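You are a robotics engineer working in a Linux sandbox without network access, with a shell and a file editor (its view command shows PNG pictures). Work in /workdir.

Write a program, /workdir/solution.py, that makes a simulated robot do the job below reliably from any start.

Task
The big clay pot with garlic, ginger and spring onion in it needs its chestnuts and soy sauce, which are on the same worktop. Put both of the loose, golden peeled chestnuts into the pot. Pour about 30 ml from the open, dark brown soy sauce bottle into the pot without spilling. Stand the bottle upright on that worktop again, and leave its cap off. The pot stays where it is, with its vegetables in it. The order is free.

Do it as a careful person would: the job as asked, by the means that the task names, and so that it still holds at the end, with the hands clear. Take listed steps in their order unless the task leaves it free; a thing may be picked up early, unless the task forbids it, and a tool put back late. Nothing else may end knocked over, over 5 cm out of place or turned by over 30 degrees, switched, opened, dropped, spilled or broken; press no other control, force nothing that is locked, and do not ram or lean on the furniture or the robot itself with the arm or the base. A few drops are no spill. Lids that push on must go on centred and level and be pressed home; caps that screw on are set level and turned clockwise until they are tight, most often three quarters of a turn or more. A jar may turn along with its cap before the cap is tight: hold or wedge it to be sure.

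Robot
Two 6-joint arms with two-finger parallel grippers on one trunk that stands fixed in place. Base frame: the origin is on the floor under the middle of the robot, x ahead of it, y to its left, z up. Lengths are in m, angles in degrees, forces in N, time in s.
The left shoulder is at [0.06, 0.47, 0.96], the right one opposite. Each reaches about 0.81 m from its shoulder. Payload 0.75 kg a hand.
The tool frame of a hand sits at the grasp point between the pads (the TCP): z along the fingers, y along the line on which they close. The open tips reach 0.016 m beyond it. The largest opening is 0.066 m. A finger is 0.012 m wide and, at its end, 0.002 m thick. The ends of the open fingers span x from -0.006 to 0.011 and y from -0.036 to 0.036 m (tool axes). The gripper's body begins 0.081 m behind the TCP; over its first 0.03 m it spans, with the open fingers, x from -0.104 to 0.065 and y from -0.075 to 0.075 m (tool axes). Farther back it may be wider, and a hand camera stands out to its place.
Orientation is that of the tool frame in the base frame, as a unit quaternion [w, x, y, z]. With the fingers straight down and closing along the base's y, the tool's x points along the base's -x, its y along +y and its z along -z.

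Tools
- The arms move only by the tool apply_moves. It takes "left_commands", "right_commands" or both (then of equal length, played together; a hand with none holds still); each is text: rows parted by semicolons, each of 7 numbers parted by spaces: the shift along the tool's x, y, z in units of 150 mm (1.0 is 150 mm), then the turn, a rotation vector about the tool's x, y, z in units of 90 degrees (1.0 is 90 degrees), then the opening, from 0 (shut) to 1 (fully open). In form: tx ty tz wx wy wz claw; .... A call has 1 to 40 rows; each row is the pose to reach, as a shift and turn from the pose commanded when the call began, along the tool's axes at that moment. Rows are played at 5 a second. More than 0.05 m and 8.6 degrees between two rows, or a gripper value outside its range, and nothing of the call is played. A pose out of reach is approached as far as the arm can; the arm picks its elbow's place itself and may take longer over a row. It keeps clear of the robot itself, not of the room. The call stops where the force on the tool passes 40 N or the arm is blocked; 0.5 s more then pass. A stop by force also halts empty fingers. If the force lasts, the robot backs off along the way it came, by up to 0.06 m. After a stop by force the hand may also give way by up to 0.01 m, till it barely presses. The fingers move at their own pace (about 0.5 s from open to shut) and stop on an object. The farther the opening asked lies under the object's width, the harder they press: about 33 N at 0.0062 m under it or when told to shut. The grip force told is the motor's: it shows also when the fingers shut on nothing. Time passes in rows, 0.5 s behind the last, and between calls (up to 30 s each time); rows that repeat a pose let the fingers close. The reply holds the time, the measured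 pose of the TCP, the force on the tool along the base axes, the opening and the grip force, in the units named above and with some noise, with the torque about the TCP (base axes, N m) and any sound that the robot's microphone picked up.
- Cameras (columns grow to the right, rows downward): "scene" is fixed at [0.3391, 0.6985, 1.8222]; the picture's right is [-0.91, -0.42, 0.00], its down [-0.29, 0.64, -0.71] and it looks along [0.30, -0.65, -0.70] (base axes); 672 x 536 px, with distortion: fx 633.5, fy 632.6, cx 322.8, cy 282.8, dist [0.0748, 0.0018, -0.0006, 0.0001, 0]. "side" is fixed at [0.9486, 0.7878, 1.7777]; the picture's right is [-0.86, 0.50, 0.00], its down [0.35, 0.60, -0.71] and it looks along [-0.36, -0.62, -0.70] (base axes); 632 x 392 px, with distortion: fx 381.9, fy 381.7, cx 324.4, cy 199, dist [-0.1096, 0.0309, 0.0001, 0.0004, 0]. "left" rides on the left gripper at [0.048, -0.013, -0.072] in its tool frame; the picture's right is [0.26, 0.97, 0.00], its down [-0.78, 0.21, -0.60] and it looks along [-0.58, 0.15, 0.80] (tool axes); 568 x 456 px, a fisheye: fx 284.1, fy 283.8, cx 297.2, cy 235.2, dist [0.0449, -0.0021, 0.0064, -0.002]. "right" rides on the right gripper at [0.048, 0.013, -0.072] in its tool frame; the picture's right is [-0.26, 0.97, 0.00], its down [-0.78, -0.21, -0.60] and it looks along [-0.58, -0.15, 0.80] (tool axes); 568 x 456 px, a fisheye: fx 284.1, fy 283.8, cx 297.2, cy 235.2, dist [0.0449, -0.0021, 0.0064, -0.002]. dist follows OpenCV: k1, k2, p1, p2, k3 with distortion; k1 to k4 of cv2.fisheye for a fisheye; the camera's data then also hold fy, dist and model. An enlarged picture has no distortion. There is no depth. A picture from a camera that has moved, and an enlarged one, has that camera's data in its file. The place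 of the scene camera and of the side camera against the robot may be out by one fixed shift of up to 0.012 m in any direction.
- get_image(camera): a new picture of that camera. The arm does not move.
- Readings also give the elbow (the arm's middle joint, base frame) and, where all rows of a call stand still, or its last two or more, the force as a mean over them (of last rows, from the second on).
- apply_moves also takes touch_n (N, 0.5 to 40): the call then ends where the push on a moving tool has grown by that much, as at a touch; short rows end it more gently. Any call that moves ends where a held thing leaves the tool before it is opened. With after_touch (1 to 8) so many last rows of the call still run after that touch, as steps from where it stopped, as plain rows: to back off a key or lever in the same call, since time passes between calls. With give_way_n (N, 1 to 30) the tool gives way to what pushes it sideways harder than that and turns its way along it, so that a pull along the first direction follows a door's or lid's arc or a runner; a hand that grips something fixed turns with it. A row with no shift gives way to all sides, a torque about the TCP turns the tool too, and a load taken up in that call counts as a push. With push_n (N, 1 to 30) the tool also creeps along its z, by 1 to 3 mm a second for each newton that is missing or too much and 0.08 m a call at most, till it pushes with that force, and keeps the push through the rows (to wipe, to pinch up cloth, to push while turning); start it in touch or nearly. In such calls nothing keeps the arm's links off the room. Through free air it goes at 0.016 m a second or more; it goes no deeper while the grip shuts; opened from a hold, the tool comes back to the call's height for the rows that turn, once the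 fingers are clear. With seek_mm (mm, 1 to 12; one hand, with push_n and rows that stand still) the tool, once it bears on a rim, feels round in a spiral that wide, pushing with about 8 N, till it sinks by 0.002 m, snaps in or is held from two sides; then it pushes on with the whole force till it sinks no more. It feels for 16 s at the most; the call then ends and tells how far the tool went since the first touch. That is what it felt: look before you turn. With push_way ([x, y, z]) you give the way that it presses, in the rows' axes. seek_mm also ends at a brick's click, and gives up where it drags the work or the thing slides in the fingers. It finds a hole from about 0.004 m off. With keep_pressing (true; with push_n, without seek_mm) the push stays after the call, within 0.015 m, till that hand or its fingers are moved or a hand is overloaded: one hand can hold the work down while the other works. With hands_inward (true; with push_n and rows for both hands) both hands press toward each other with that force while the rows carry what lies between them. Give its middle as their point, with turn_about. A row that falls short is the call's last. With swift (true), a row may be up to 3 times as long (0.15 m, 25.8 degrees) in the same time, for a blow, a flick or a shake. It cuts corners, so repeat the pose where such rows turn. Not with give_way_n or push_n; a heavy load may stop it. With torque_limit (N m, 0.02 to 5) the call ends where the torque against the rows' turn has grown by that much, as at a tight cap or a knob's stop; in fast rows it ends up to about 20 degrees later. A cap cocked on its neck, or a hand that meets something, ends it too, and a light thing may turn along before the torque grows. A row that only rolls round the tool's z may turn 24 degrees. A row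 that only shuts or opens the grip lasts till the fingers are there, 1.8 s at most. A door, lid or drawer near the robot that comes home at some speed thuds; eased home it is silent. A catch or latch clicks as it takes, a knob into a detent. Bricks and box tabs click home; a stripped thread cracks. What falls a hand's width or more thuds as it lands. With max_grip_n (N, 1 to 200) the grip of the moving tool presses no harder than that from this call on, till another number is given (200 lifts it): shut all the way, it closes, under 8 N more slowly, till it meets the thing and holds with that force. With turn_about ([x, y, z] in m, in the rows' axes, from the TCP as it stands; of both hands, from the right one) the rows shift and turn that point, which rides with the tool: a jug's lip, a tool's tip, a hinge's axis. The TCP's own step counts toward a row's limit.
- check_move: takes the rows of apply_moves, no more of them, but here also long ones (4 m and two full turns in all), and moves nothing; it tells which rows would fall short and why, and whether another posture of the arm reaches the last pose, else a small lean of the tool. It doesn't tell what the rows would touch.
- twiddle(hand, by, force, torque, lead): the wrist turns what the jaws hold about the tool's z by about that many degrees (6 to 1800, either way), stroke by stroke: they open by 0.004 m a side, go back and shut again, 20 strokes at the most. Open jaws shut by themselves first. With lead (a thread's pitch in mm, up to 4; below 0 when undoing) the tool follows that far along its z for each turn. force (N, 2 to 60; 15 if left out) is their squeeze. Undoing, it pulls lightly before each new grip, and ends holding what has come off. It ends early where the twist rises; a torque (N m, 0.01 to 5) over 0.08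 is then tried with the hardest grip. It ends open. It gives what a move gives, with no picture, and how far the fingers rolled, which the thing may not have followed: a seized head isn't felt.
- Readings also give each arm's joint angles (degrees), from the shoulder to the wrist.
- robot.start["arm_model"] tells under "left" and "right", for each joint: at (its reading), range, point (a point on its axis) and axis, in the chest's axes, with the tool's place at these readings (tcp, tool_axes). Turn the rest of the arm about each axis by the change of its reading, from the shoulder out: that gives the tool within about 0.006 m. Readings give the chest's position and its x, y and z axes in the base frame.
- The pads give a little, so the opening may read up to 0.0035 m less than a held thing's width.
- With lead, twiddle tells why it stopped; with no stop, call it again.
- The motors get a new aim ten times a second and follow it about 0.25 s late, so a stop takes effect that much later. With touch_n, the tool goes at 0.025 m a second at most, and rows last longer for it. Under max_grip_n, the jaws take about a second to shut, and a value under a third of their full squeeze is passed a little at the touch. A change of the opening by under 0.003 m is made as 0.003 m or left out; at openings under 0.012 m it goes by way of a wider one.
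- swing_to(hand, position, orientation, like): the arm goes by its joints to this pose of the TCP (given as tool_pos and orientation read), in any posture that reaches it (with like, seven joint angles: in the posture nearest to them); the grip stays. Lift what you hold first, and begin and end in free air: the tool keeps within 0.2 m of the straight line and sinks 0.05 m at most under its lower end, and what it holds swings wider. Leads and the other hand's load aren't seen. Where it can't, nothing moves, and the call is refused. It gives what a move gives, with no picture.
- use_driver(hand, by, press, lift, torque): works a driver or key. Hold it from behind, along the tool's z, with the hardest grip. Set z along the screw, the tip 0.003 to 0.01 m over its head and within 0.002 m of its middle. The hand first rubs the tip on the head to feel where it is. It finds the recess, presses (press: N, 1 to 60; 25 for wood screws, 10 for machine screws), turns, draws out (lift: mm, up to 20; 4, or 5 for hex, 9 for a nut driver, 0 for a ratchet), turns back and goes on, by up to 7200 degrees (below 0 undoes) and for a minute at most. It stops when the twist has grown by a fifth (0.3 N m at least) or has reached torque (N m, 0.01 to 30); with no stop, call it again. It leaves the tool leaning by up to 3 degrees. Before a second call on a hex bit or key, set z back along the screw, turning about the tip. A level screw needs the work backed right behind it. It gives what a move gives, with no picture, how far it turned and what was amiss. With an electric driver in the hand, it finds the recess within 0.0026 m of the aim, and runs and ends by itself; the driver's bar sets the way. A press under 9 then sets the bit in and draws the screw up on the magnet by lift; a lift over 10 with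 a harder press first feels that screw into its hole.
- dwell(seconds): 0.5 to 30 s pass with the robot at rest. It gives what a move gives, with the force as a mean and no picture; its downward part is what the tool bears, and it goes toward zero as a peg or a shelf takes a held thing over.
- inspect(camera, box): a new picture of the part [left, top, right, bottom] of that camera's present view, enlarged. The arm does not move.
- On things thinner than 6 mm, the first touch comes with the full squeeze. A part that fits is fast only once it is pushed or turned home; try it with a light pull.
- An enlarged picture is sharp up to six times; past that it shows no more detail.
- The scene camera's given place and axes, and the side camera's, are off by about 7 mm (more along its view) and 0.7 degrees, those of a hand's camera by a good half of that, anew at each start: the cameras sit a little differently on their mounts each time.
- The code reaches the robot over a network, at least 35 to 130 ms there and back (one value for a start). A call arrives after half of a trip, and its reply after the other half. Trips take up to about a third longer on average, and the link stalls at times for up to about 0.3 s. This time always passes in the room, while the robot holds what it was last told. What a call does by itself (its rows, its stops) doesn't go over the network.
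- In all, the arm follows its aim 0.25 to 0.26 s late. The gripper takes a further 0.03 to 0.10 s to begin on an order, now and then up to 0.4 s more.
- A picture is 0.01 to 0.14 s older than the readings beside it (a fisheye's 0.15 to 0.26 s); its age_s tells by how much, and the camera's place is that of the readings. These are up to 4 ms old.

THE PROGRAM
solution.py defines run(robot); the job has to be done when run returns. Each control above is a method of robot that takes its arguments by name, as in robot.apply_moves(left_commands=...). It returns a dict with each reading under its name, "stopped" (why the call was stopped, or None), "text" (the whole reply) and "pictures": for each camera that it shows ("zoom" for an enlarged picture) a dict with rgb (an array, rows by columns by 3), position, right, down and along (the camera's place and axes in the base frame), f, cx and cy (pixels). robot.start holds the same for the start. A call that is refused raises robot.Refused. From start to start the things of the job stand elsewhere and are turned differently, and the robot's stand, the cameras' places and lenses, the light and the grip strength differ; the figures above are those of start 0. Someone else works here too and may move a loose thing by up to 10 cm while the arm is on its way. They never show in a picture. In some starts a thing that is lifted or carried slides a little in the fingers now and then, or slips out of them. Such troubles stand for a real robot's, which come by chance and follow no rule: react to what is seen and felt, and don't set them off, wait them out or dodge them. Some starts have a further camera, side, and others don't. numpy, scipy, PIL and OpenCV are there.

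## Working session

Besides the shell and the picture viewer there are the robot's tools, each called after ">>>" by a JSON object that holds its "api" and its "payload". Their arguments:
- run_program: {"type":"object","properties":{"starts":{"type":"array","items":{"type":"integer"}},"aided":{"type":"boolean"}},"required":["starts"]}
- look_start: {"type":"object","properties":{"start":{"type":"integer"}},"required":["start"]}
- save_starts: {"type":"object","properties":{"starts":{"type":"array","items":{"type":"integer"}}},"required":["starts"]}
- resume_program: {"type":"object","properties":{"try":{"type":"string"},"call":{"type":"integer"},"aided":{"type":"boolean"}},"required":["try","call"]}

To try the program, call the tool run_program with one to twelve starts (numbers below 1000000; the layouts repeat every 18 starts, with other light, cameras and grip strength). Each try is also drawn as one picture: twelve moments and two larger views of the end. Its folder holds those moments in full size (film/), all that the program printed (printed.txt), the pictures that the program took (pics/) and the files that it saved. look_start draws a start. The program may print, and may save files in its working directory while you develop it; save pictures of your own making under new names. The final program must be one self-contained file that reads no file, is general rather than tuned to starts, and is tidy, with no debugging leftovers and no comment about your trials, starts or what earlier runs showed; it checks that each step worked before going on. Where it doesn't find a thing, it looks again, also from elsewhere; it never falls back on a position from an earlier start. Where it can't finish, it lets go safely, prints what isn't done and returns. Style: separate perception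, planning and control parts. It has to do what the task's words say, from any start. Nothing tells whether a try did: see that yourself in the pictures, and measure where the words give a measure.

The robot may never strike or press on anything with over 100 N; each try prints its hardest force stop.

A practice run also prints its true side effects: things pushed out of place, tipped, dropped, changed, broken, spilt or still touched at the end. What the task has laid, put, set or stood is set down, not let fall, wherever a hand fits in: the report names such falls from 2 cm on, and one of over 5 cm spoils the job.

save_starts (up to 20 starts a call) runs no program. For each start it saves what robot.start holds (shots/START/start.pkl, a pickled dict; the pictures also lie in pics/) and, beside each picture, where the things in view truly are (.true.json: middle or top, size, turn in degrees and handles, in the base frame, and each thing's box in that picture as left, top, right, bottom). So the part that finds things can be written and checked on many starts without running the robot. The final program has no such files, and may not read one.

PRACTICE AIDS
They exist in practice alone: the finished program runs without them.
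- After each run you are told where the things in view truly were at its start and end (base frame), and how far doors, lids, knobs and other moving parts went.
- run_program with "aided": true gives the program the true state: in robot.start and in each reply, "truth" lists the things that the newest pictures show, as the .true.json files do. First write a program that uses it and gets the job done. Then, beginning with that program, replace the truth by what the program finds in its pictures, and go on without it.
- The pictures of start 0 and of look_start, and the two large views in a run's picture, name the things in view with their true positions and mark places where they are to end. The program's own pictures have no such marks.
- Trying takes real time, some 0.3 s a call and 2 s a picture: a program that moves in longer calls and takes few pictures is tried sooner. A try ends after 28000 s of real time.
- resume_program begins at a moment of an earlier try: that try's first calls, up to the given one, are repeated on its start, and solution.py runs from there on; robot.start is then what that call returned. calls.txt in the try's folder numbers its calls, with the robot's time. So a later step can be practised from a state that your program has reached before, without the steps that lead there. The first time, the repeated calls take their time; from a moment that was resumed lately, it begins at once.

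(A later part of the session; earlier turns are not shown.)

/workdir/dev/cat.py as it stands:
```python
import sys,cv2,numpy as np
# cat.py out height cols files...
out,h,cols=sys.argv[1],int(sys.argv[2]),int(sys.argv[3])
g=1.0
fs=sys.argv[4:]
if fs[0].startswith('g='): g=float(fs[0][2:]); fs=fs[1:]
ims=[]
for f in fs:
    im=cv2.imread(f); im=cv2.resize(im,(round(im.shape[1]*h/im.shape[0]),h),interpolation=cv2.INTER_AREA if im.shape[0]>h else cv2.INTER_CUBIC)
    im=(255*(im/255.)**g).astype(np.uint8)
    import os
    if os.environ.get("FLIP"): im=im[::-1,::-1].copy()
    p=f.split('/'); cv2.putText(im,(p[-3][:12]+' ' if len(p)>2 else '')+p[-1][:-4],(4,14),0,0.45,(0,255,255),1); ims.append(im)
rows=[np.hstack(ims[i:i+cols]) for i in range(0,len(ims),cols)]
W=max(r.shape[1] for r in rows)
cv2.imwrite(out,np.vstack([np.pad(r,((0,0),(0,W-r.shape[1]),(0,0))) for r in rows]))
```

```bash
cd /workdir; cut -c1-210 runs/012_start4/log.txt | sed -n 1,75p
```

```text
    find_pot (Body([0.6286 0.0075 0.9085] ax [-0.2  0.2]), 0.9179) 
    find_pot (Body([0.6244 0.0357 0.9155] ax [0.4 0. ]), 0.8215) 
== survey left 22
 #1 t3 l n9 Pose([0.4276 0.3203 1.2691] y-21 p61) err [-3.  0. -1.] [-0.3  0.6  0. ] F [-13.   6. -17.] w 0.0659 q [-22.4   0.4  51.8   0.5  98.4  -0.2] 
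 #2 get_image left [(peeled ch, [0.575, 0.329, 0.921], 10), (clay pot, [0.62, 0.02, 0.965], 0), (peeled ch, [0.658, 0.301, 0.921], 11), (soy sauce, [0.559, -0.244, 1.004], 0)]
    mount_error ([-0.0057  0.0028  0.0057], 0.7804) 
 #3 t4 l n1 Pose([0.4286 0.319  1.2702] y-22 p60) err [-2. -1.  0.] [-0.2  0.3  0.1] F [-7.  1. -5.] w 0.0 q [-22.4   0.6  51.4   0.3  98.3  -0.2] 
 #4 get_image left
    find_pot (Body([0.6235 0.0222 0.9095] ax [-0.1  0. ]), 0.8607) 
    level left Body([0.6227 0.0223 0.909 ] ax [0. 0.]) tilt [0.  0.1 0. ] in tool [-113.8 -203.4  389.4]
    find_nuts ([0.6595 0.3021 0.92  ], [0.5755 0.3282 0.92  ]) 
== pick left [0.5755 0.3282 0.92  ]
 #5 t7 l n10 Pose([0.5352 0.338  1.0478] y-15 p70) err [ 0. -1.  5.] [-0.1 -0.2  0.2] F [ 3. -1.  8.] w 0.0656 q [-15.6  12.8  78.1   0.3  68.9  -0.1] 
 #6 get_image left
    find_nuts ([0.6558 0.3032 0.92  ], [0.5738 0.3291 0.92  ]) 
== take left [0.5738 0.3291 0.92  ] axes(y-15 p70) (0.11, 0.06, 0.03)
 #7 t8 l n1 Pose([0.5376 0.3397 1.0343] y-16 p70) err [ 1. -1.  5.] [-0.1 -0.2  0.1] F [ 3. -1.  7.] w 0.0554 q [-15.2  13.3  79.8  -0.1  66.8   0.2] 
 #8 get_image left
    nut_blob Blob([0.0903 0.0935] True) 
    locate_nut ([0.5731 0.3286 0.9217], 0.0178, 0.0378) 
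 #9 t10 l n6 Pose([0.5514 0.3362 0.9883] y-16 p70) err [0. 1. 5.] [-0.  -0.3 -0. ] F [ 3. -1.  7.] w 0.0554 q [-15.2  17.2  82.9  -0.2  59.8   0.2] 
 #10 t11 l n1 Pose([0.5517 0.3362 0.9841] y-14 p70) err [-0.  2.  1.] [-0.3  0.1  0.1] F [-8.  3. -0.] w 0.0554 q [-15.3  17.7  83.    0.2  59.7  -0. ] 
 #11 t12 l n1 Pose([0.5519 0.3331 0.9881] y-15 p70) err [-1.  3. -3.] [-0.4  0.5  0.1] F [-18.   6.  -6.] w 0.0554 q [-15.6  17.7  82.1   0.2  60.5  -0.3] 
 #12 get_image left
    nut_blob Blob([0.1213 0.1225] True) 
    locate_nut ([0.574  0.3279 0.9216], 0.0178, 0.2885) 
 #13 t13 l n5 Pose([0.5641 0.3282 0.9666] y-16 p69) err [ 0. -0.  4.] [-0.2 -0.2 -0.1] F [ 3. -1.  6.] w 0.0554 q [-15.7  20.5  82.3  -0.1  56.5  -0.4] 
 #14 t14 l n1 Pose([0.5627 0.3297 0.9601] y-16 p70) err [-0. -1.  4.] [-0.1 -0.2 -0.3] F [ 3. -2.  7.] w 0.0554 q [-15.6  20.8  83.   -0.1  56.2  -0.3] 
 #15 get_image left
    nut_blob Blob([0.1493 0.1502] True) 
    locate_nut ([0.5773 0.3284 0.9142], 0.0186, 0.7385) 
 #16 t16 l n5 Pose([0.5721 0.3297 0.9282] y-16 p71) err [-4. -0.  8.] [ 0.   0.5 -0.1] F [-20.   4.  12.] w 0.055 q [-15.3  24.7  83.   -0.1  53.    0.4] 
 #17 t16 l n1 Pose([0.5762 0.3296 0.9284] y-15 p70) err [-4.  1. 12.] [-0.1  0.1 -0.5] F [-17.   5.   4.] w 0.055 q [-15.3  24.9  82.9   0.1  51.9  -0.4] 
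 #18 t17 l n1 Pose([0.5788 0.3291 0.9281] y-15 p69) err [-2.  2. 18.] [-0.4 -0.8 -1. ] F [-24.   6.  18.] w 0.0554 q [-15.3  25.   82.8   0.3  51.3  -0.5] 
 #19 t18 l n1 Pose([0.5792 0.329  0.9279] y-15 p69) err [ 3.  2. 25.] [-0.6 -2.  -1.2] F [-3.  1. 29.] w 0.0554 q [-15.2  25.   83.    0.2  50.8  -0.2] 
 #20 get_image left
    nut_blob Blob([0.2086 0.2098] True) 
    locate_nut ([0.5768 0.3283 0.917 ], 0.0182, 0.744) 
 #21 t19 l n1 Pose([0.5789 0.329  0.928 ] y-15 p69) err [ 6.  3. 25.] [-0.8 -3.1 -1.5] F [-5.  2. 21.] w 0.0554 q [-15.2  24.9  83.    0.1  50.9  -0.2] 
 #22 t20 l n1 Pose([0.5784 0.329  0.9283] y-15 p69) err [12.  3. 27.] [-0.8 -4.1 -1.3] F [ 3.  1. 16.] w 0.0554 q [-15.2  24.9  83.   -0.   51.1   0.4] 
 #23 t20 l n1 Pose([0.578  0.3289 0.9284] y-15 p69) err [16.  4. 29.] [-0.9 -5.  -0.9] F [19. -2. 18.] w 0.0554 q [-15.2  24.9  83.   -0.1  51.2   0.7] 
 #24 t21 l n1 Pose([0.5768 0.329  0.9284] y-15 p69) err [19.  4. 31.] [-0.9 -5.6 -0.6] F [17.  1. 15.] w 0.0554 q [-15.3  24.8  83.   -0.   51.6   0.4] 
 #25 get_image left
    nut_blob Blob([0.2067 0.2076] True) 
    locate_nut ([0.5771 0.3281 0.9156], 0.0184, 0.5428) 
 #26 t24 l n1 Pose([0.5725 0.3286 0.9282] y-16 p70) err [15.  4. 31.] [-0.7 -4.7  0. ] F [20. -1. 22.] w 0.0339 q [-15.4  24.5  83.3  -0.2  52.4   1.1] 
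 #27 t27 l n12 Pose([0.5771 0.3282 1.1077] y-15 p67) err [  3.  -1. -12.] [-0.1  1.6  0.2] F [-11.   3. -12.] w 0.0336 q [-15.4  21.7  54.1   0.2  80.8   0.1] 
== survey right 22
 #28 t29 r n9 Pose([ 0.4277 -0.3215  1.2698] y21 p61) err [-3. -1. -0.] [0.3 0.7 0. ] F [-12.  -6. -15.] w 0.0659 q [22.2  0.5 51.5 -0.4 98.7  0. ] 
 #29 get_image right [(peeled ch, [0.581, 0.329, 1.102], 15), (clay pot, [0.62, 0.02, 0.965], 0), (peeled ch, [0.658, 0.301, 0.921], 11), (soy sauce, [0.559, -0.244, 1.004], 0)]
    mount_error ([ 0.0032  0.0019 -0.0039], 0.7093) 
 #30 t31 r n1 Pose([ 0.4293 -0.3195  1.2709] y22 p60) err [-1.  1.  1.] [ 0.1  0.2 -0.1] F [-0.  0.  2.] w 0.0 q [22.4  0.7 51.2 -0.4 98.3  0.2] 
 #31 get_image right
    find_pot (Body([ 0.662  -0.0016  0.912 ] ax [-1.5  1. ]), 0.6758) 
    level right Body([0.6477 0.008  0.91  ] ax [0. 0.]) tilt [1.  1.5 0. ] in tool [-149.9  210.2  409.1]
    plan_nut_release (Pose([0.6499 0.0336 0.9505] y-36 p42), [0.0318 0.0079 0.    ], 0.0108) 
    plan_nut_release (Pose([ 0.6293 -0.0402  0.9522] y37 p49), [-0.0146 -0.0454 -0.    ], -0.0078) 
== lay_down left
 #32 t34 l n9 Pose([0.4786 0.1375 1.1321] y-37 p62) err [  5.  -3. -17.] [-0.6  2.2  0.2] F [ 13. -10.   6.] w 0.0336 q [-38.7  19.   54.6   0.8  78.6  -0.2] 
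 #33 get_image left [(peeled ch, [0.483, 0.138, 1.126], 19), (clay pot, [0.62, 0.02, 0.965], 0), (peeled ch, [0.658, 0.301, 0.921], 11), (soy sauce, [0.559, -0.244, 1.004], 0)]
    find_pot (Body([0.6169 0.0259 0.9115] ax [ 0.1 -1.7]), 0.5058) 
    level left Body([0.6174 0.014  0.917 ] ax [0. 0.]) tilt [-1.7  0.  -0. ] in tool [-92.2  -4.9 209.6]
    plan_nut_release (Pose([0.6446 0.0251 0.9584] y-37 p41), [0.0319 0.0075 0.    ], 0.0094) 
 #34 t37 l n8 Pose([0.612  0.0487 1.0606] y-37 p43) err [-1. -1. -6.] [-0.4  1.1  0.4] F [-18.  13.  -6.] w 0.0336 q [-37.5  46.   30.1   1.7  58.    0.3] 
 #35 t38 l n1 Pose([0.613  0.0481 1.0658] y-37 p42) err [-0. -2. -8.] [-0.4  1.3  0.2] F [-25.  19. -11.] w 0.0336 q [-37.3  46.   29.7   1.1  57.6   0.3] 
 #36 get_image left [(peeled ch, [0.62, 0.051, 1.058], 37), (clay pot, [0.62, 0.02, 0.965], 0), (peeled ch, [0.658, 0.301, 0.921], 11), (soy sauce, [0.559, -0.244, 1.004], 0)]
    plan_nut_release (Pose([0.6446 0.0251 0.9584] y-37 p41), [0.0319 0.0075 0.    ], 0.0094) 
 #37 t40 l n7 Pose([0.6375 0.0324 0.9994] y-37 p40) err [ 0. -1. -7.] [-0.2  1.   0.2] F [10. -8.  6.] w 0.0336 q [-37.1  51.8  32.8   1.   46.2   0.4] 
 #38 t42 l n8 Pose([0.6442 0.0274 0.9586] y-37 p41) err [ 0.  2. -7.] [-0.2  1.2  0. ] F [-22.  17.  -1.] w 0.0336 q [-37.1  56.4  30.9   1.   44.9   0.4] 
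 #39 t44 l n1 Pose([0.6449 0.0269 0.9556] y-37 p41) err [  1.   1. -10.] [-0.2  0.9 -0. ] F [ 27. -20.   6.] w 0.0496 q [-37.1  56.5  31.5   1.1  43.9   0.1] 
 #40 t48 l n18 Pose([0.4777 0.1297 1.141 ] y-39 p62) err [  7.  -5. -16.] [-0.2  1.5  0.1] F [ 18. -14.  11.] w 0.0496 q [-39.3  20.   51.5   1.5  81.    0.5] 
== survey left 22
 #41 t51 l n9 Pose([0.4372 0.3148 1.2594] y-22 p61) err [  6.  -5. -10.] [-0.1  1.4  0.3] F [ 3. -3. -2.] w 0.0 q [-22.6   2.1  51.7   1.8  98.3   0.9] 
 #42 get_image left [(peeled ch, [0.654, 0.028, 0.94], 10), (clay pot, [0.62, 0.02, 0.965], 0), (peeled ch, [0.658, 0.301, 0.921], 11), (soy sauce, [0.559, -0.244, 1.004], 0)]
    find_pot (Body([0.6236 0.008  0.9212] ax [-0.1  1.7]), 0.8726) 
```

View /workdir/runs/012_start4/film.png

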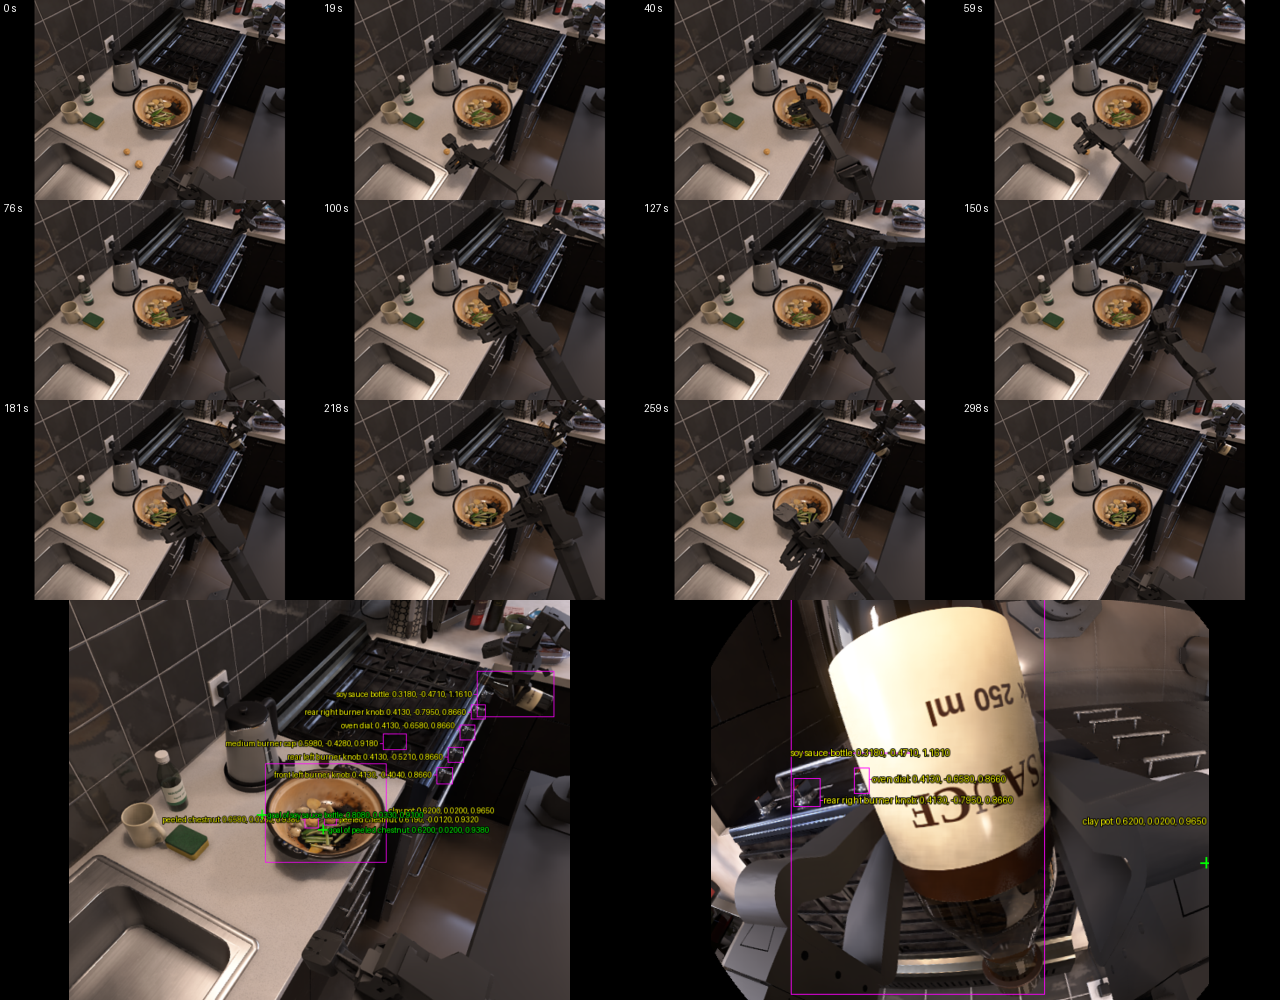

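```bash
cd /workdir && grep -v "nut_blob\|get_image left$" runs/012_start4/log.txt | cut -c1-200 | sed -n '70,$p' | awk '/== survey/{c++} c<9' | grep -v "^ #[0-9]* t[0-9]* l n1 " | head -120
```

```text
    locate_nut ([0.6577 0.3016 0.9189], 0.0154, 0.0687) 
 #50 t59 l n6 Pose([0.6351 0.3083 1.0089] y-15 p68) err [0. 1. 3.] [-0.1  0.2 -0.3] F [ 5. -0.  7.] w 0.056 q [-15.7  35.6  49.6   0.1  72.5  -0.2] 
 #51 t60 l n4 Pose([0.6373 0.3084 0.9858] y-15 p70) err [1. 2. 4.] [-0.3 -0.1 -0.2] F [ 6. -2.  7.] w 0.056 q [-15.8  37.7  50.    0.4  71.8  -0.2] 
    locate_nut ([0.6586 0.3014 0.9168], 0.0155, 0.1346) 
 #53 t62 l n5 Pose([0.6456 0.3053 0.9501] y-15 p71) err [-1.  3. -2.] [-0.5  0.5 -0.1] F [-18.   5.  -1.] w 0.056 q [-15.8  41.2  50.2   0.2  69.1  -0.2] 
    locate_nut ([0.6594 0.3014 0.9152], 0.0157, 0.2115) 
 #58 t66 l n4 Pose([0.6557 0.3021 0.9391] y-16 p69) err [-2.  1. -3.] [-0.1  1.3 -0.1] F [-26.   7.  -3.] w 0.056 q [-15.8  43.   49.5   0.1  66.5  -0.2] 
    locate_nut ([0.6585 0.3013 0.9169], 0.0155, 0.3322) 
 #64 t73 l n11 Pose([0.6589 0.3017 1.0925] y-15 p52) err [  3.  -1. -29.] [-0.2  3.5  0.2] F [-1.  2. -8.] w 0.0288 q [-15.8  31.6  45.7   0.2  65.1   0.1] 
    plan_nut_release (Pose([ 0.6175 -0.0053  0.952 ] y-40 p42), [-0.0005 -0.0328  0.    ], 0.0076) 
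    plan_nut_release (Pose([ 0.6293 -0.0402  0.9522] y37 p49), [-0.0146 -0.0454 -0.    ], -0.0078) 
== lay_down left
 #65 t76 l n10 Pose([0.4786 0.137  1.1356] y-37 p62) err [  5.  -5. -15.] [-0.6  1.6  0.2] F [ 19. -14.  10.] w 0.0288 q [-38.8  18.7  54.5   0.9  78.2  -0.2] 
 #66 get_image left [(peeled ch, [0.654, 0.028, 0.94], 10), (clay pot, [0.62, 0.02, 0.965], 0), (peeled ch, [0.481, 0.139, 1.128], 19), (soy sauce, [0.559, -0.244, 1.004], 0)]
    find_pot (Body([0.6173 0.0186 0.9056] ax [ 0.3 -0.1]), 0.5526) 
    level left Body([0.6191 0.0179 0.9069] ax [0. 0.]) tilt [-0.1 -0.1  0. ] in tool [-88.3  -8.6 220.5]
    plan_nut_release (Pose([ 0.614  -0.0112  0.9485] y-41 p42), [-0.0008 -0.0328  0.    ], 0.0076) 
 #67 t79 l n8 Pose([0.5834 0.0182 1.0511] y-40 p45) err [-0.  3. -6.] [-0.4  1.6  0.2] F [-23.  21.  -7.] w 0.0288 q [-40.9  45.6  32.1   0.5  57.   -0. ] 
 #70 get_image left [(peeled ch, [0.654, 0.028, 0.94], 10), (clay pot, [0.62, 0.02, 0.965], 0), (peeled ch, [0.587, 0.015, 1.041], 36), (soy sauce, [0.559, -0.244, 1.004], 0)]
    plan_nut_release (Pose([ 0.614  -0.0112  0.9485] y-41 p42), [-0.0008 -0.0328  0.    ], 0.0076) 
 #71 t82 l n7 Pose([ 0.6022 -0.0036  1.0103] y-42 p40) err [-0.  0. -4.] [-0.   1.2  0.2] F [-6.  3.  3.] w 0.0288 q [-41.1  50.3  33.4  -0.4  46.4  -0. ] 
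 #72 t84 l n4 Pose([ 0.6069 -0.0052  0.9888] y-41 p40) err [ 0. -0. -4.] [-0.1  0.6  0. ] F [-13.  10.  -1.] w 0.0288 q [-41.   52.   34.1   0.2  44.4  -0.3] 
 #73 t86 l n8 Pose([ 0.6133 -0.0099  0.9459] y-41 p42) err [-1.  1. -6.] [-0.4  0.7 -0. ] F [-25.  22.  -2.] w 0.0288 q [-41.   57.2  31.3   0.3  43.8  -0.3] 
 #75 t92 l n18 Pose([0.4756 0.1326 1.1325] y-38 p61) err [  4.  -5. -14.] [-0.2  1.2  0.2] F [ 17. -16.   9.] w 0.0448 q [-39.2  18.3  55.9   0.4  77.3  -0.1] 
== survey left 22
 #76 t94 l n9 Pose([0.4384 0.3151 1.2577] y-22 p62) err [  8.  -5. -12.] [-0.   1.9  0.2] F [ -1.  -0. -11.] w 0.0 q [-22.4   2.3  51.6   0.2  98.   -0. ] 
 #77 get_image left [(peeled ch, [0.654, 0.028, 0.94], 11), (clay pot, [0.62, 0.02, 0.965], 0), (peeled ch, [0.619, -0.014, 0.932], 11), (soy sauce, [0.559, -0.244, 1.004], 0)]
    find_pot (Body([0.6239 0.0228 0.9106] ax [-0.1  0.1]), 0.8624) 
    level left Body([0.6233 0.0236 0.9097] ax [0. 0.]) tilt [ 0. -0.  0.] in tool [-122.  -201.3  369.9]
    find_nuts () 
== survey right 22
 #78 t95 r n1 Pose([ 0.4288 -0.319   1.2685] y22 p61) err [-2.  1. -2.] [-0.1  0.8  0.1] F [-8. -3. -8.] w 0.0 q [22.3  0.9 51.3 -1.4 97.7 -0.7] 
 #79 get_image right
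    find_pot (Body([0.6531 0.007  0.911 ] ax [-0.5 -0.1]), 0.6706) 
    level right Body([0.6484 0.0065 0.9079] ax [0. 0.]) tilt [ 1.  2. -0.] in tool [-151.1  217.9  404.9]
    find_nuts () 
== survey right 22
 #80 t96 r n1 Pose([ 0.4302 -0.3193  1.2688] y22 p61) err [-1.  1. -1.] [ 0.   0.6 -0.3] F [2. 1. 7.] w 0.0 q [22.3  0.9 51.3 -1.7 96.8 -1.1] 
 #81 get_image right
    find_pot (Body([0.6457 0.0105 0.9077] ax [ 0.1 -0.2]), 0.6774) 
    level right Body([0.6465 0.0086 0.9068] ax [0. 0.]) tilt [ 0.8  2.  -0. ] in tool [-143.6  224.4  405.3]
    find_bottle (Body([ 0.5658 -0.2476  0.9045] ax [ 0.2 -0. ]), 0.8073) (1.1s)
== gauge right Body([ 0.5658 -0.2476  0.9045] ax [0. 0.])
 #82 t100 r n7 Pose([ 0.4975 -0.2778  1.1487] y23 p68) err [ 0. -0.  4.] [ 0.3 -0.3 -0.2] F [ 2. -0.  7.] w 0.0659 q [23.8 11.1 61.3 -1.7 83.8 -0.5] 
 #83 get_image right
    mount_error ([ 0.0027  0.0021 -0.0034], 0.7061) 
 #84 get_image right
    refind_bottle (Body([ 0.5598 -0.2448  0.9078] ax [-0.2  0.9]), 0.7924) (0.8s)
    level right Body([ 0.5581 -0.2381  0.9084] ax [0. 0.]) tilt [1.7 2.2 0. ] in tool [ -3.4   7.3 177.4]
 #85 inspect right
    sauce_level 0.0806 
 #86 t102 r n1 Pose([ 0.5036 -0.2642  1.1472] y24 p68) err [-0. -1. -1.] [0.2 0.2 0.1] F [-16.  -7. -12.] w 0.0659 q [25.  14.1 57.2 -2.5 85.7 -0.6] 
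 #87 get_image right
    mount_error ([ 0.0025  0.0019 -0.0036], 0.6246) 
 #88 get_image right
    refind_bottle (Body([ 0.5575 -0.2381  0.909 ] ax [-0.3  0.1]), 0.7455) 
    level right Body([ 0.5554 -0.2372  0.9085] ax [0. 0.]) tilt [1.8 2.5 0. ] in tool [  4.1   2.  170.9]
 #89 inspect right
    sauce_level 0.0804 
 #90 t104 r n4 Pose([ 0.4795 -0.2735  1.137 ] y25 p70) err [  6.   2. -12.] [0.2 1.9 0.2] F [18.  8. 11.] w 0.0659 q [25.2  8.8 66.3 -2.7 83.3 -0.5] 
 #91 get_image right
    mount_error ([ 0.0024  0.0019 -0.0031], 0.7211) 
 #92 get_image right
    refind_bottle (Body([ 0.5573 -0.2388  0.9088] ax [-0.2 -0. ]), 0.7797) 
    level right Body([ 0.5557 -0.2391  0.9082] ax [0. 0.]) tilt [ 1.7  2.7 -0. ] in tool [-28.1  -0.9 170.3]
 #93 inspect right
    sauce_level 0.0804 
== serve right Body([ 0.5557 -0.2391  0.9082] ax [0. 0.]) 167.3285 30.0
 #94 t108 l n9 Pose([0.406  0.1974 1.1167] y-38 p41) err [ 2. -0. -8.] [-0.5  1.5 -0.1] F [ 11. -10.   7.] w 0.0 q [-38.4 -12.9 106.1   0.8  38.3  -0.7] 
    find_pot (Body([0.6192 0.0147 0.908 ] ax [-0.2  0.7]), 0.6576) 
    level left Body([0.6178 0.019  0.9033] ax [0. 0.]) tilt [0.7 0.2 0. ] in tool [-87.3 -13.  296. ]
== grasp right Body([ 0.5557 -0.2391  0.9082] ax [0. 0.])
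    plan_bottle_grasp (0, 15) 
 #96 t110 r n8 Pose([ 0.4686 -0.2788  1.0408] y25 p47) err [ 2.  2. -9.] [ 0.   1.6 -0.4] F [12.  8.  3.] w 0.0659 q [ 25.2  -6.6 111.9  -4.5  29.8   1.7] 
 #97 get_image right
    refind_bottle (Body([ 0.5517 -0.2278  0.911 ] ax [-0.4 -2.1]), 0.7539) (0.5s)
    level right Body([ 0.5495 -0.2381  0.9055] ax [0. 0.]) tilt [-0.4  3.1 -0.1] in tool [-33.6   8.7 103. ]
 #98 t114 r n11 Pose([ 0.4778 -0.2745  0.9963] y25 p13) err [1. 1. 4.] [ 0.1 -0.1 -0.2] F [1. 3. 8.] w 0.0659 q [ 25.    0.2 136.4   0.2 -36.3  -1.1] 
 #99 t115 r n1 Pose([ 0.4738 -0.2748  0.9867] y26 p14) err [2. 0. 5.] [-0.1 -0.7 -0.1] F [ 2. -0.  4.] w 0.0659 q [ 25.1   0.7 137.3  -0.2 -36.6  -0.9] 
 #100 get_image right
    refind_bottle (Body([ 0.5403 -0.2147  0.9034] ax [ 2.2 -1.9]), 0.7024) (0.7s)
    level right Body([ 0.5454 -0.2189  0.9084] ax [0. 0.]) tilt [-2.2  0.9 -0.1] in tool [-16.5  22.   86.1]
 #101 t117 r n6 Pose([ 0.5021 -0.2415  0.9829] y27 p16) err [-2. -2. -1.] [ 0.1  0.1 -0.1] F [-11.  -5.   1.] w 0.0659 q [ 27.4   6.8 128.6  -0.5 -31.3   1.9] 
 #102 t118 r n1 Pose([ 0.5066 -0.2388  0.988 ] y27 p15) err [-2. -1. -2.] [0.3 0.3 0. ] F [-10.  -6.   1.] w 0.0659 q [ 27.5   7.  127.4  -0.3 -30.9   1.9] 
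 #103 get_image right
    refind_bottle (Body([ 0.5487 -0.2219  0.9113] ax [-0.4  0.1]), 0.7396) (0.5s)
    level right Body([ 0.5477 -0.2217  0.9098] ax [0. 0.]) tilt [-2.1  1.4 -0.1] in tool [-13.   -3.8  42.8]
 #104 t120 r n6 Pose([ 0.5523 -0.2186  0.9908] y27 p15) err [-2. -1. -1.] [ 0.1  0.2 -0.1] F [-12.  -7.   1.] w 0.0659 q [ 27.   14.1 116.2  -1.2 -27.6   2.2] 
 #105 get_image right
    refind_bottle (Body([ 0.5479 -0.2251  0.909 ] ax [0.1 0.5]), 0.6343) 
    level right Body([ 0.5482 -0.2241  0.91  ] ax [0. 0.]) tilt [-1.7  1.2 -0.1] in tool [ 5.3 -3.3 -5.3]
 #106 t122 r n1 Pose([ 0.5533 -0.2185  0.9919] y27 p15) err [-1. -1. -1.] [0.4 0.2 0.1] F [-10.  -7.   2.] w 0.0486 q [ 27.   14.2 116.1  -1.  -27.5   2.2] 
 #107 t124 r n8 Pose([ 0.5549 -0.2162  1.022 ] y27 p18) err [  1.   1. -31.] [-0.   3.7 -0.5] F [  0.   2. -15.] w 0.0486 q [ 27.   10.4 111.9  -2.9 -16.1   3.4] 
 #108 t127 r n11 Pose([ 0.5594 -0.2152  1.1408] y27 p33) err [  6.   4. -31.] [ 0.2  3.5 -0.2] F [  2.   3. -12.] w 0.0486 q [27.2  6.7 83.3  0.2 31.7  0.4] 
 #109 t129 r n5 Pose([ 0.5554 -0.2165  1.1722] y27 p31) err [  8.   5. -31.] [ 0.3  4.  -0.4] F [ 4.  3. -9.] w 0.0486 q [27.2  4.9 81.4  0.3 32.3  0.4] 
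 #110 get_image right [(peeled ch, [0.654, 0.028, 0.94], 11), (clay pot, [0.62, 0.02, 0.965], 0), (peeled ch, [0.619, -0.014, 0.932], 11), (soy sauce, [0.558, -0.227, 1.187], 15)]
== pour right left Body([ 0.0811 -0.      0.0137] [-0.968  0.    -0.252]) 167.3285
 #111 t133 r n16 Pose([ 0.6765 -0.1246  1.1644] y9 p20) err [  2.   2. -13.] [-0.3  1.5 -0.6] F [-20. -17. -11.] w 0.0486 q [ 36.3  43.1  28.9 -37.6  44.6  17.9] 
 #112 get_image right [(peeled ch, [0.654, 0.028, 0.94], 11), (clay pot, [0.62, 0.02, 0.965], 0), (peeled ch, [0.619, -0.014, 0.932], 11), (soy sauce, [0.678, -0.135, 1.172], 21)]
 #113 t136 r n11 Pose([ 0.6816 -0.1211  1.0933] y8 p22) err [  7.   6. -44.] [-3.   2.4 -1. ] F [28. 22.  1.] w 0.0486 q [ 36.3  41.9  43.5 -46.3  36.7 -12.1] 
 #114 get_image right [(peeled ch, [0.654, 0.028, 0.94], 11), (clay pot, [0.62, 0.02, 0.965], 0), (peeled ch, [0.619, -0.014, 0.932], 11), (soy sauce, [0.683, -0.131, 1.097], 60)]
 #115 t137 r n6 Pose([ 0.6741 -0.1257  1.0874] y9 p17) err [  7.   6. -43.] [-3.   1.5 -1.3] F [23. 19. -3.] w 0.0486 q [ 36.4  37.4  55.3 -61.3  29.4  -9. ] 
 #116 get_image right [(peeled ch, [0.654, 0.028, 0.94], 11), (clay pot, [0.62, 0.02, 0.965], 0), (peeled ch, [0.619, -0.014, 0.932], 11), (soy sauce, [0.675, -0.139, 1.09], 73)]
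 #118 inspect left
 #119 t138 r n1 Pose([ 0.6737 -0.1263  1.0873] y9 p18) err [  6.   5. -43.] [-3.3  1.4 -1.3] F [ 6.  4. -9.] w 0.0486 q [ 36.4  37.3  55.5 -61.3  29.4 -13. ] 
 #120 t139 r n1 Pose([ 0.6733 -0.1259  1.0871] y9 p18) err [  6.   6. -43.] [-3.4  1.4 -1.5] F [10.  9. -7.] w 0.0486 q [ 36.4  37.3  55.5 -60.7  29.5 -14.2] 
 #121 inspect left [(peeled ch, [0.654, 0.028, 0.94], 11), (clay pot, [0.62, 0.02, 0.965], 0), (peeled ch, [0.619, -0.014, 0.932], 11), (soy sauce, [0.674, -0.139, 1.089], 77)]
    dark_area -> 0.0
 #122 t140 r n1 Pose([ 0.6736 -0.1257  1.0881] y9 p18) err [  6.   6. -42.] [-3.2  1.1 -1.3] F [23. 19. -3.] w 0.0486 q [ 36.4  37.2  55.5 -61.3  29.2 -14.1] 
 #123 inspect left [(peeled ch, [0.654, 0.028, 0.94], 11), (clay pot, [0.62, 0.02, 0.965], 0), (peeled ch, [0.619, -0.014, 0.932], 11), (soy sauce, [0.675, -0.139, 1.09], 77)]
    dark_area -> 0.0
 #124 t141 r n1 Pose([ 0.6734 -0.1255  1.0879] y10 p18) err [  6.   6. -42.] [-3.3  0.9 -1.5] F [14. 13. -6.] w 0.0486 q [ 36.4  37.2  55.6 -61.1  29.2 -14.9] 
 #125 inspect left [(peeled ch, [0.654, 0.028, 0.94], 11), (clay pot, [0.62, 0.02, 0.965], 0), (peeled ch, [0.619, -0.014, 0.932], 11), (soy sauce, [0.674, -0.138, 1.09], 78)]
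    dark_area -> 0.0
 #126 t142 r n1 Pose([ 0.6733 -0.1256  1.0883] y9 p18) err [  6.   6. -42.] [-3.3  1.  -1.1] F [15. 12. -6.] w 0.0486 q [ 36.3  37.2  55.6 -61.1  29.2 -14.9] 
 #127 inspect left
    dark_area -> 1.1957
 #128 t143 r n1 Pose([ 0.6735 -0.1256  1.0893] y10 p18) err [  6.   6. -41.] [-3.3  0.8 -1.2] F [19. 17. -5.] w 0.0486 q [ 36.3  37.1  55.4 -60.7  29.2 -16. ] 
 #129 inspect left [(peeled ch, [0.654, 0.028, 0.94], 11), (clay pot, [0.62, 0.02, 0.965], 0), (peeled ch, [0.619, -0.014, 0.932], 11), (soy sauce, [0.674, -0.138, 1.091], 78)]
    dark_area -> 0.0
```

```bash
cd /workdir && sed -i 's/if t\[.name.\] in(.peeled chestnut.,.soy sauce bottle.,.clay pot.)\]/if t["name"] in("peeled chestnut","soy sauce bottle","clay pot")]/' dev/trace.py; awk '/#129 inspect/{f=1} /== survey/{if(f)exit} f' runs/012_start4/log.txt | sed -E 's/\(peeled ch[^)]*\), //g; s/\(clay pot[^)]*\), //; s/Pose//' | cut -c1-190 | paste -sd' ' | sed -E 's/ +#([0-9]+ t)/\n\1/g; s/ +/ /g' | cut -c1-250; ls runs/012_start4/pics | grep png | tr '\n' ' '
```

```text
 #129 inspect left [(soy sauce, [0.674, -0.138, 1.091], 78)] dark_area -> 0.0
130 t144 r n1 ([ 0.6733 -0.1264 1.0895] y9 p18) err [ 6. 5. -41.] [-3.3 1.1 -0.9] F [ 9. 6. -8.] w 0.0486 q [ 36.3 37.1 55.5 -60.8 29.5 -16.1] #131 inspect left [(soy sauce, [0.674, -0.139, 1.091], 79)] dark_area -> 0.93
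132 t144 r n1 ([ 0.6732 -0.1266 1.09 ] y9 p18) err [ 6. 5. -40.] [-3.3 1.1 -1.1] F [ 7. 5. -7.] w 0.0486 q [ 36.3 37.1 55.4 -60.8 29.5 -16.8] #133 inspect left [(soy sauce, [0.674, -0.139, 1.092], 79)] dark_area -> 0.5314
134 t145 r n1 ([ 0.6734 -0.1265 1.0905] y9 p18) err [ 6. 5. -40.] [-3.3 1.1 -1. ] F [ 9. 7. -7.] w 0.0486 q [ 36.3 37. 55.4 -60.8 29.5 -17.4] #135 inspect left [(soy sauce, [0.674, -0.139, 1.092], 80)] dark_area -> 0.1329
136 t146 r n1 ([ 0.6733 -0.1264 1.0909] y9 p18) err [ 6. 5. -40.] [-3.3 1. -1. ] F [ 8. 7. -7.] w 0.0486 q [ 36.3 37. 55.4 -60.8 29.5 -17.8] #137 inspect left [(soy sauce, [0.674, -0.139, 1.093], 80)] dark_area -> 0.93
138 t147 r n1 ([ 0.6732 -0.1265 1.0913] y9 p17) err [ 6. 5. -39.] [-3.2 1. -1.1] F [ 8. 8. -7.] w 0.0486 q [ 36.3 37. 55.4 -60.8 29.5 -18.5] #139 inspect left [(soy sauce, [0.674, -0.139, 1.093], 81)] dark_area -> 0.0
140 t148 r n1 ([ 0.6732 -0.1265 1.0917] y9 p17) err [ 6. 5. -39.] [-3.2 0.8 -1.2] F [ 2. 2. -9.] w 0.0486 q [ 36.3 36.9 55.4 -60.8 29.4 -19.1] #141 inspect left dark_area -> 0.0
142 t149 r n1 ([ 0.673 -0.1267 1.0923] y9 p17) err [ 5. 5. -38.] [-3.2 0.8 -1.1] F [ 1. 0. -9.] w 0.0486 q [ 36.3 36.9 55.4 -60.7 29.4 -19.6] #143 inspect left [(soy sauce, [0.674, -0.139, 1.094], 82)] dark_area -> 0.6643
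144 t150 r n1 ([ 0.6732 -0.1263 1.0932] y9 p17) err [ 6. 5. -37.] [-3. 0.8 -1. ] F [17. 15. -2.] w 0.0486 q [ 36.3 36.9 55.3 -61. 29.4 -19.7] #145 inspect left dark_area -> 0.0
146 t150 r n1 ([ 0.6728 -0.1261 1.0923] y10 p17) err [ 5. 5. -38.] [-3.2 0.6 -1.3] F [ 8. 7. -7.] w 0.0486 q [ 36.3 36.9 55.4 -60.4 29.4 -20.9] #147 inspect left [(soy sauce, [0.673, -0.139, 1.094], 83)] dark_area -> 0.0
148 t151 r n1 ([ 0.673 -0.1268 1.0934] y9 p17) err [ 5. 5. -37.] [-3. 0.8 -1.1] F [ 9. 5. -4.] w 0.0486 q [ 36.3 36.9 55.3 -60.9 29.5 -20.9] #149 inspect left [(soy sauce, [0.674, -0.14, 1.095], 83)] dark_area -> 0.0
150 t152 r n1 ([ 0.6732 -0.1268 1.0937] y9 p17) err [ 6. 5. -37.] [-2.7 0.7 -1. ] F [20. 16. -2.] w 0.0486 q [ 36.3 36.8 55.5 -61.6 29.3 -20.6] #151 inspect left [(soy sauce, [0.674, -0.14, 1.095], 84)] dark_area -> 0.7971
152 t153 r n1 ([ 0.6728 -0.1263 1.093 ] y9 p17) err [ 5. 5. -37.] [-3.1 0.6 -1.2] F [-1. 1. -8.] w 0.0486 q [ 36.3 36.8 55.6 -61.1 29.2 -21.9] #153 inspect left [(soy sauce, [0.673, -0.139, 1.094], 84)] dark_area -> 102.9609
154 t154 r n1 ([ 0.6728 -0.1263 1.0934] y10 p17) err [ 5. 5. -37.] [-3. 0.5 -0.8] F [ 0. 1. -8.] w 0.0486 q [ 36.3 36.8 55.5 -61. 29.2 -21.9] #155 inspect left [(soy sauce, [0.673, -0.139, 1.095], 84)] dark_area -> 304.2328
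156 t155 r n1 ([ 0.6729 -0.1266 1.0959] y9 p17) err [ 5. 5. -34.] [-2.9 0.6 -0.9] F [15. 13. -2.] w 0.0486 q [ 36.3 36.8 55.1 -60.7 29.4 -22.8] #157 inspect left [(soy sauce, [0.674, -0.139, 1.097], 85)] dark_area -> 366.5408
158 t156 r n1 ([ 0.6729 -0.1265 1.0961] y10 p17) err [ 5. 5. -34.] [-2.9 0.5 -1. ] F [ 6. 6. -5.] w 0.0486 q [ 36.3 36.7 55.2 -60.7 29.4 -23.4] #159 inspect left [(soy sauce, [0.673, -0.139, 1.097], 85)] dark_area -> 460.8662
160 t157 r n1 ([ 0.6728 -0.1265 1.0962] y10 p17) err [ 5. 5. -34.] [-2.9 0.4 -1.3] F [ 7. 8. -4.] w 0.0486 q [ 36.3 36.7 55.2 -60.6 29.4 -24.1] #161 inspect left [(soy sauce, [0.673, -0.139, 1.097], 86)] dark_area -> 354.3183 #163 inspect left [(soy 
172 t166 r n1 ([ 0.6729 -0.1268 1.099 ] y10 p17) err [ 5. 5. -31.] [-2.5 0.7 -1.2] F [13. 12. -2.] w 0.0486 q [ 36.3 36.5 55.2 -60.8 29.2 -16. ]
173 t166 r n1 ([ 0.6727 -0.1267 1.0989] y10 p17) err [ 5. 5. -31.] [-2.4 1.1 -1.5] F [ 9. 7. -4.] w 0.0486 q [ 36.3 36.5 55.2 -60.6 29.2 -8.5]
174 t170 r n13 ([ 0.6762 -0.1236 1.1638] y9 p20) err [ 2. 3. -13.] [-0.2 1.5 -1. ] F [-15. -12. -8.] w 0.0486 q [ 36.4 43.3 28.7 -37.7 44.7 17.5]
175 t172 l n8 ([0.4278 0.3192 1.2706] y-22 p60) err [-3. -1. 1.] [-0. 0. 0.3] F [-14. 4. -20.] w 0.0 q [-22.4 0.3 51.8 -0.3 97.6 -0.4]
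176 t173 r n15 ([ 0.6767 -0.1263 1.1278] y10 p25) err [0. 0. 0.] [0. 0. 0.] F [-23. -18. -13.] w 0.0486 q [ 35.3 42.3 34. -32.8 44. 15.8] stopped in row 4 (right hand): the force on PRINT sauce: the right arm stopped: stopped in row 4 (right hand): t
000_left.png 000_right.png 000_scene.png 000_side.png 002_left.png 004_left.png 007_left.png 009_left.png 013_left.png 017_left.png 022_left.png 028_left.png 033_right.png 035_right.png 038_left.png 041_left.png 049_left.png 052_left.png 057_left.png 061_left.png 067_left.png 072_left.png 078_left.png 082_left.png 091_left.png 093_right.png 095_right.png 098_right.png 099_right.png 100_zoom.png 102_right.png 103_right.png 104_zoom.png 106_right.png 107_right.png 108_zoom.png 111_left.png 113_right.png 117_right.png 120_right.png 123_right.png 129_right.png 131_right.png 134_right.png 136_right.png 137_left.png 138_zoom.png 141_zoom.png 143_zoom.png 145_zoom.png 147_zoom.png 150_zoom.png 152_zoom.png 154_zoom.png 156_zoom.png 158_zoom.png 160_zoom.png 162_zoom.png 164_zoom.png 166_zoom.png 169_zoom.png 171_zoom.png 173_zoom.png 175_zoom.png 177_zoom.png 179_zoom.png 181_zoom.png 183_zoom.png 185_zoom.png 188_zoom.png 190_zoom.png 192_zoom.png 194_zoom.png 207_right.png 209_left.png 211_right.png 213_left.png 216_right.png 218_left.png 220_right.png 222_left.png 225_right.png 227_left.png 229_right.png 231_left.png 234_right.png 236_left.png 238_right.png 240_left.png 243_right.png 245_left.png 247_right.png 250_left.png 252_right.png 254_left.png 257_right.png 259_left.png 261_right.png 263_left.png 266_right.png 268_left.png 270_right.png 272_left.png 
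```

```bash
cd /workdir/runs/012_start4/pics && FLIP=1 python3 /workdir/dev/cat.py /workdir/dev/v.png 330 4 g=0.8 004_left.png 038_left.png 041_left.png 022_left.png 129_right.png 131_right.png 136_right.png 137_left.png 138_zoom.png 175_zoom.png 179_zoom.png 194_zoom.png; grep -A1 "#16[0-9] insp\|#17[01] insp" ../log.txt | grep dark
```

```text
    dark_area -> 354.3183
    dark_area -> 383.1474
    dark_area -> 381.9517
    dark_area -> 421.1433
    dark_area -> 190.6437
    dark_area -> 521.3142
```

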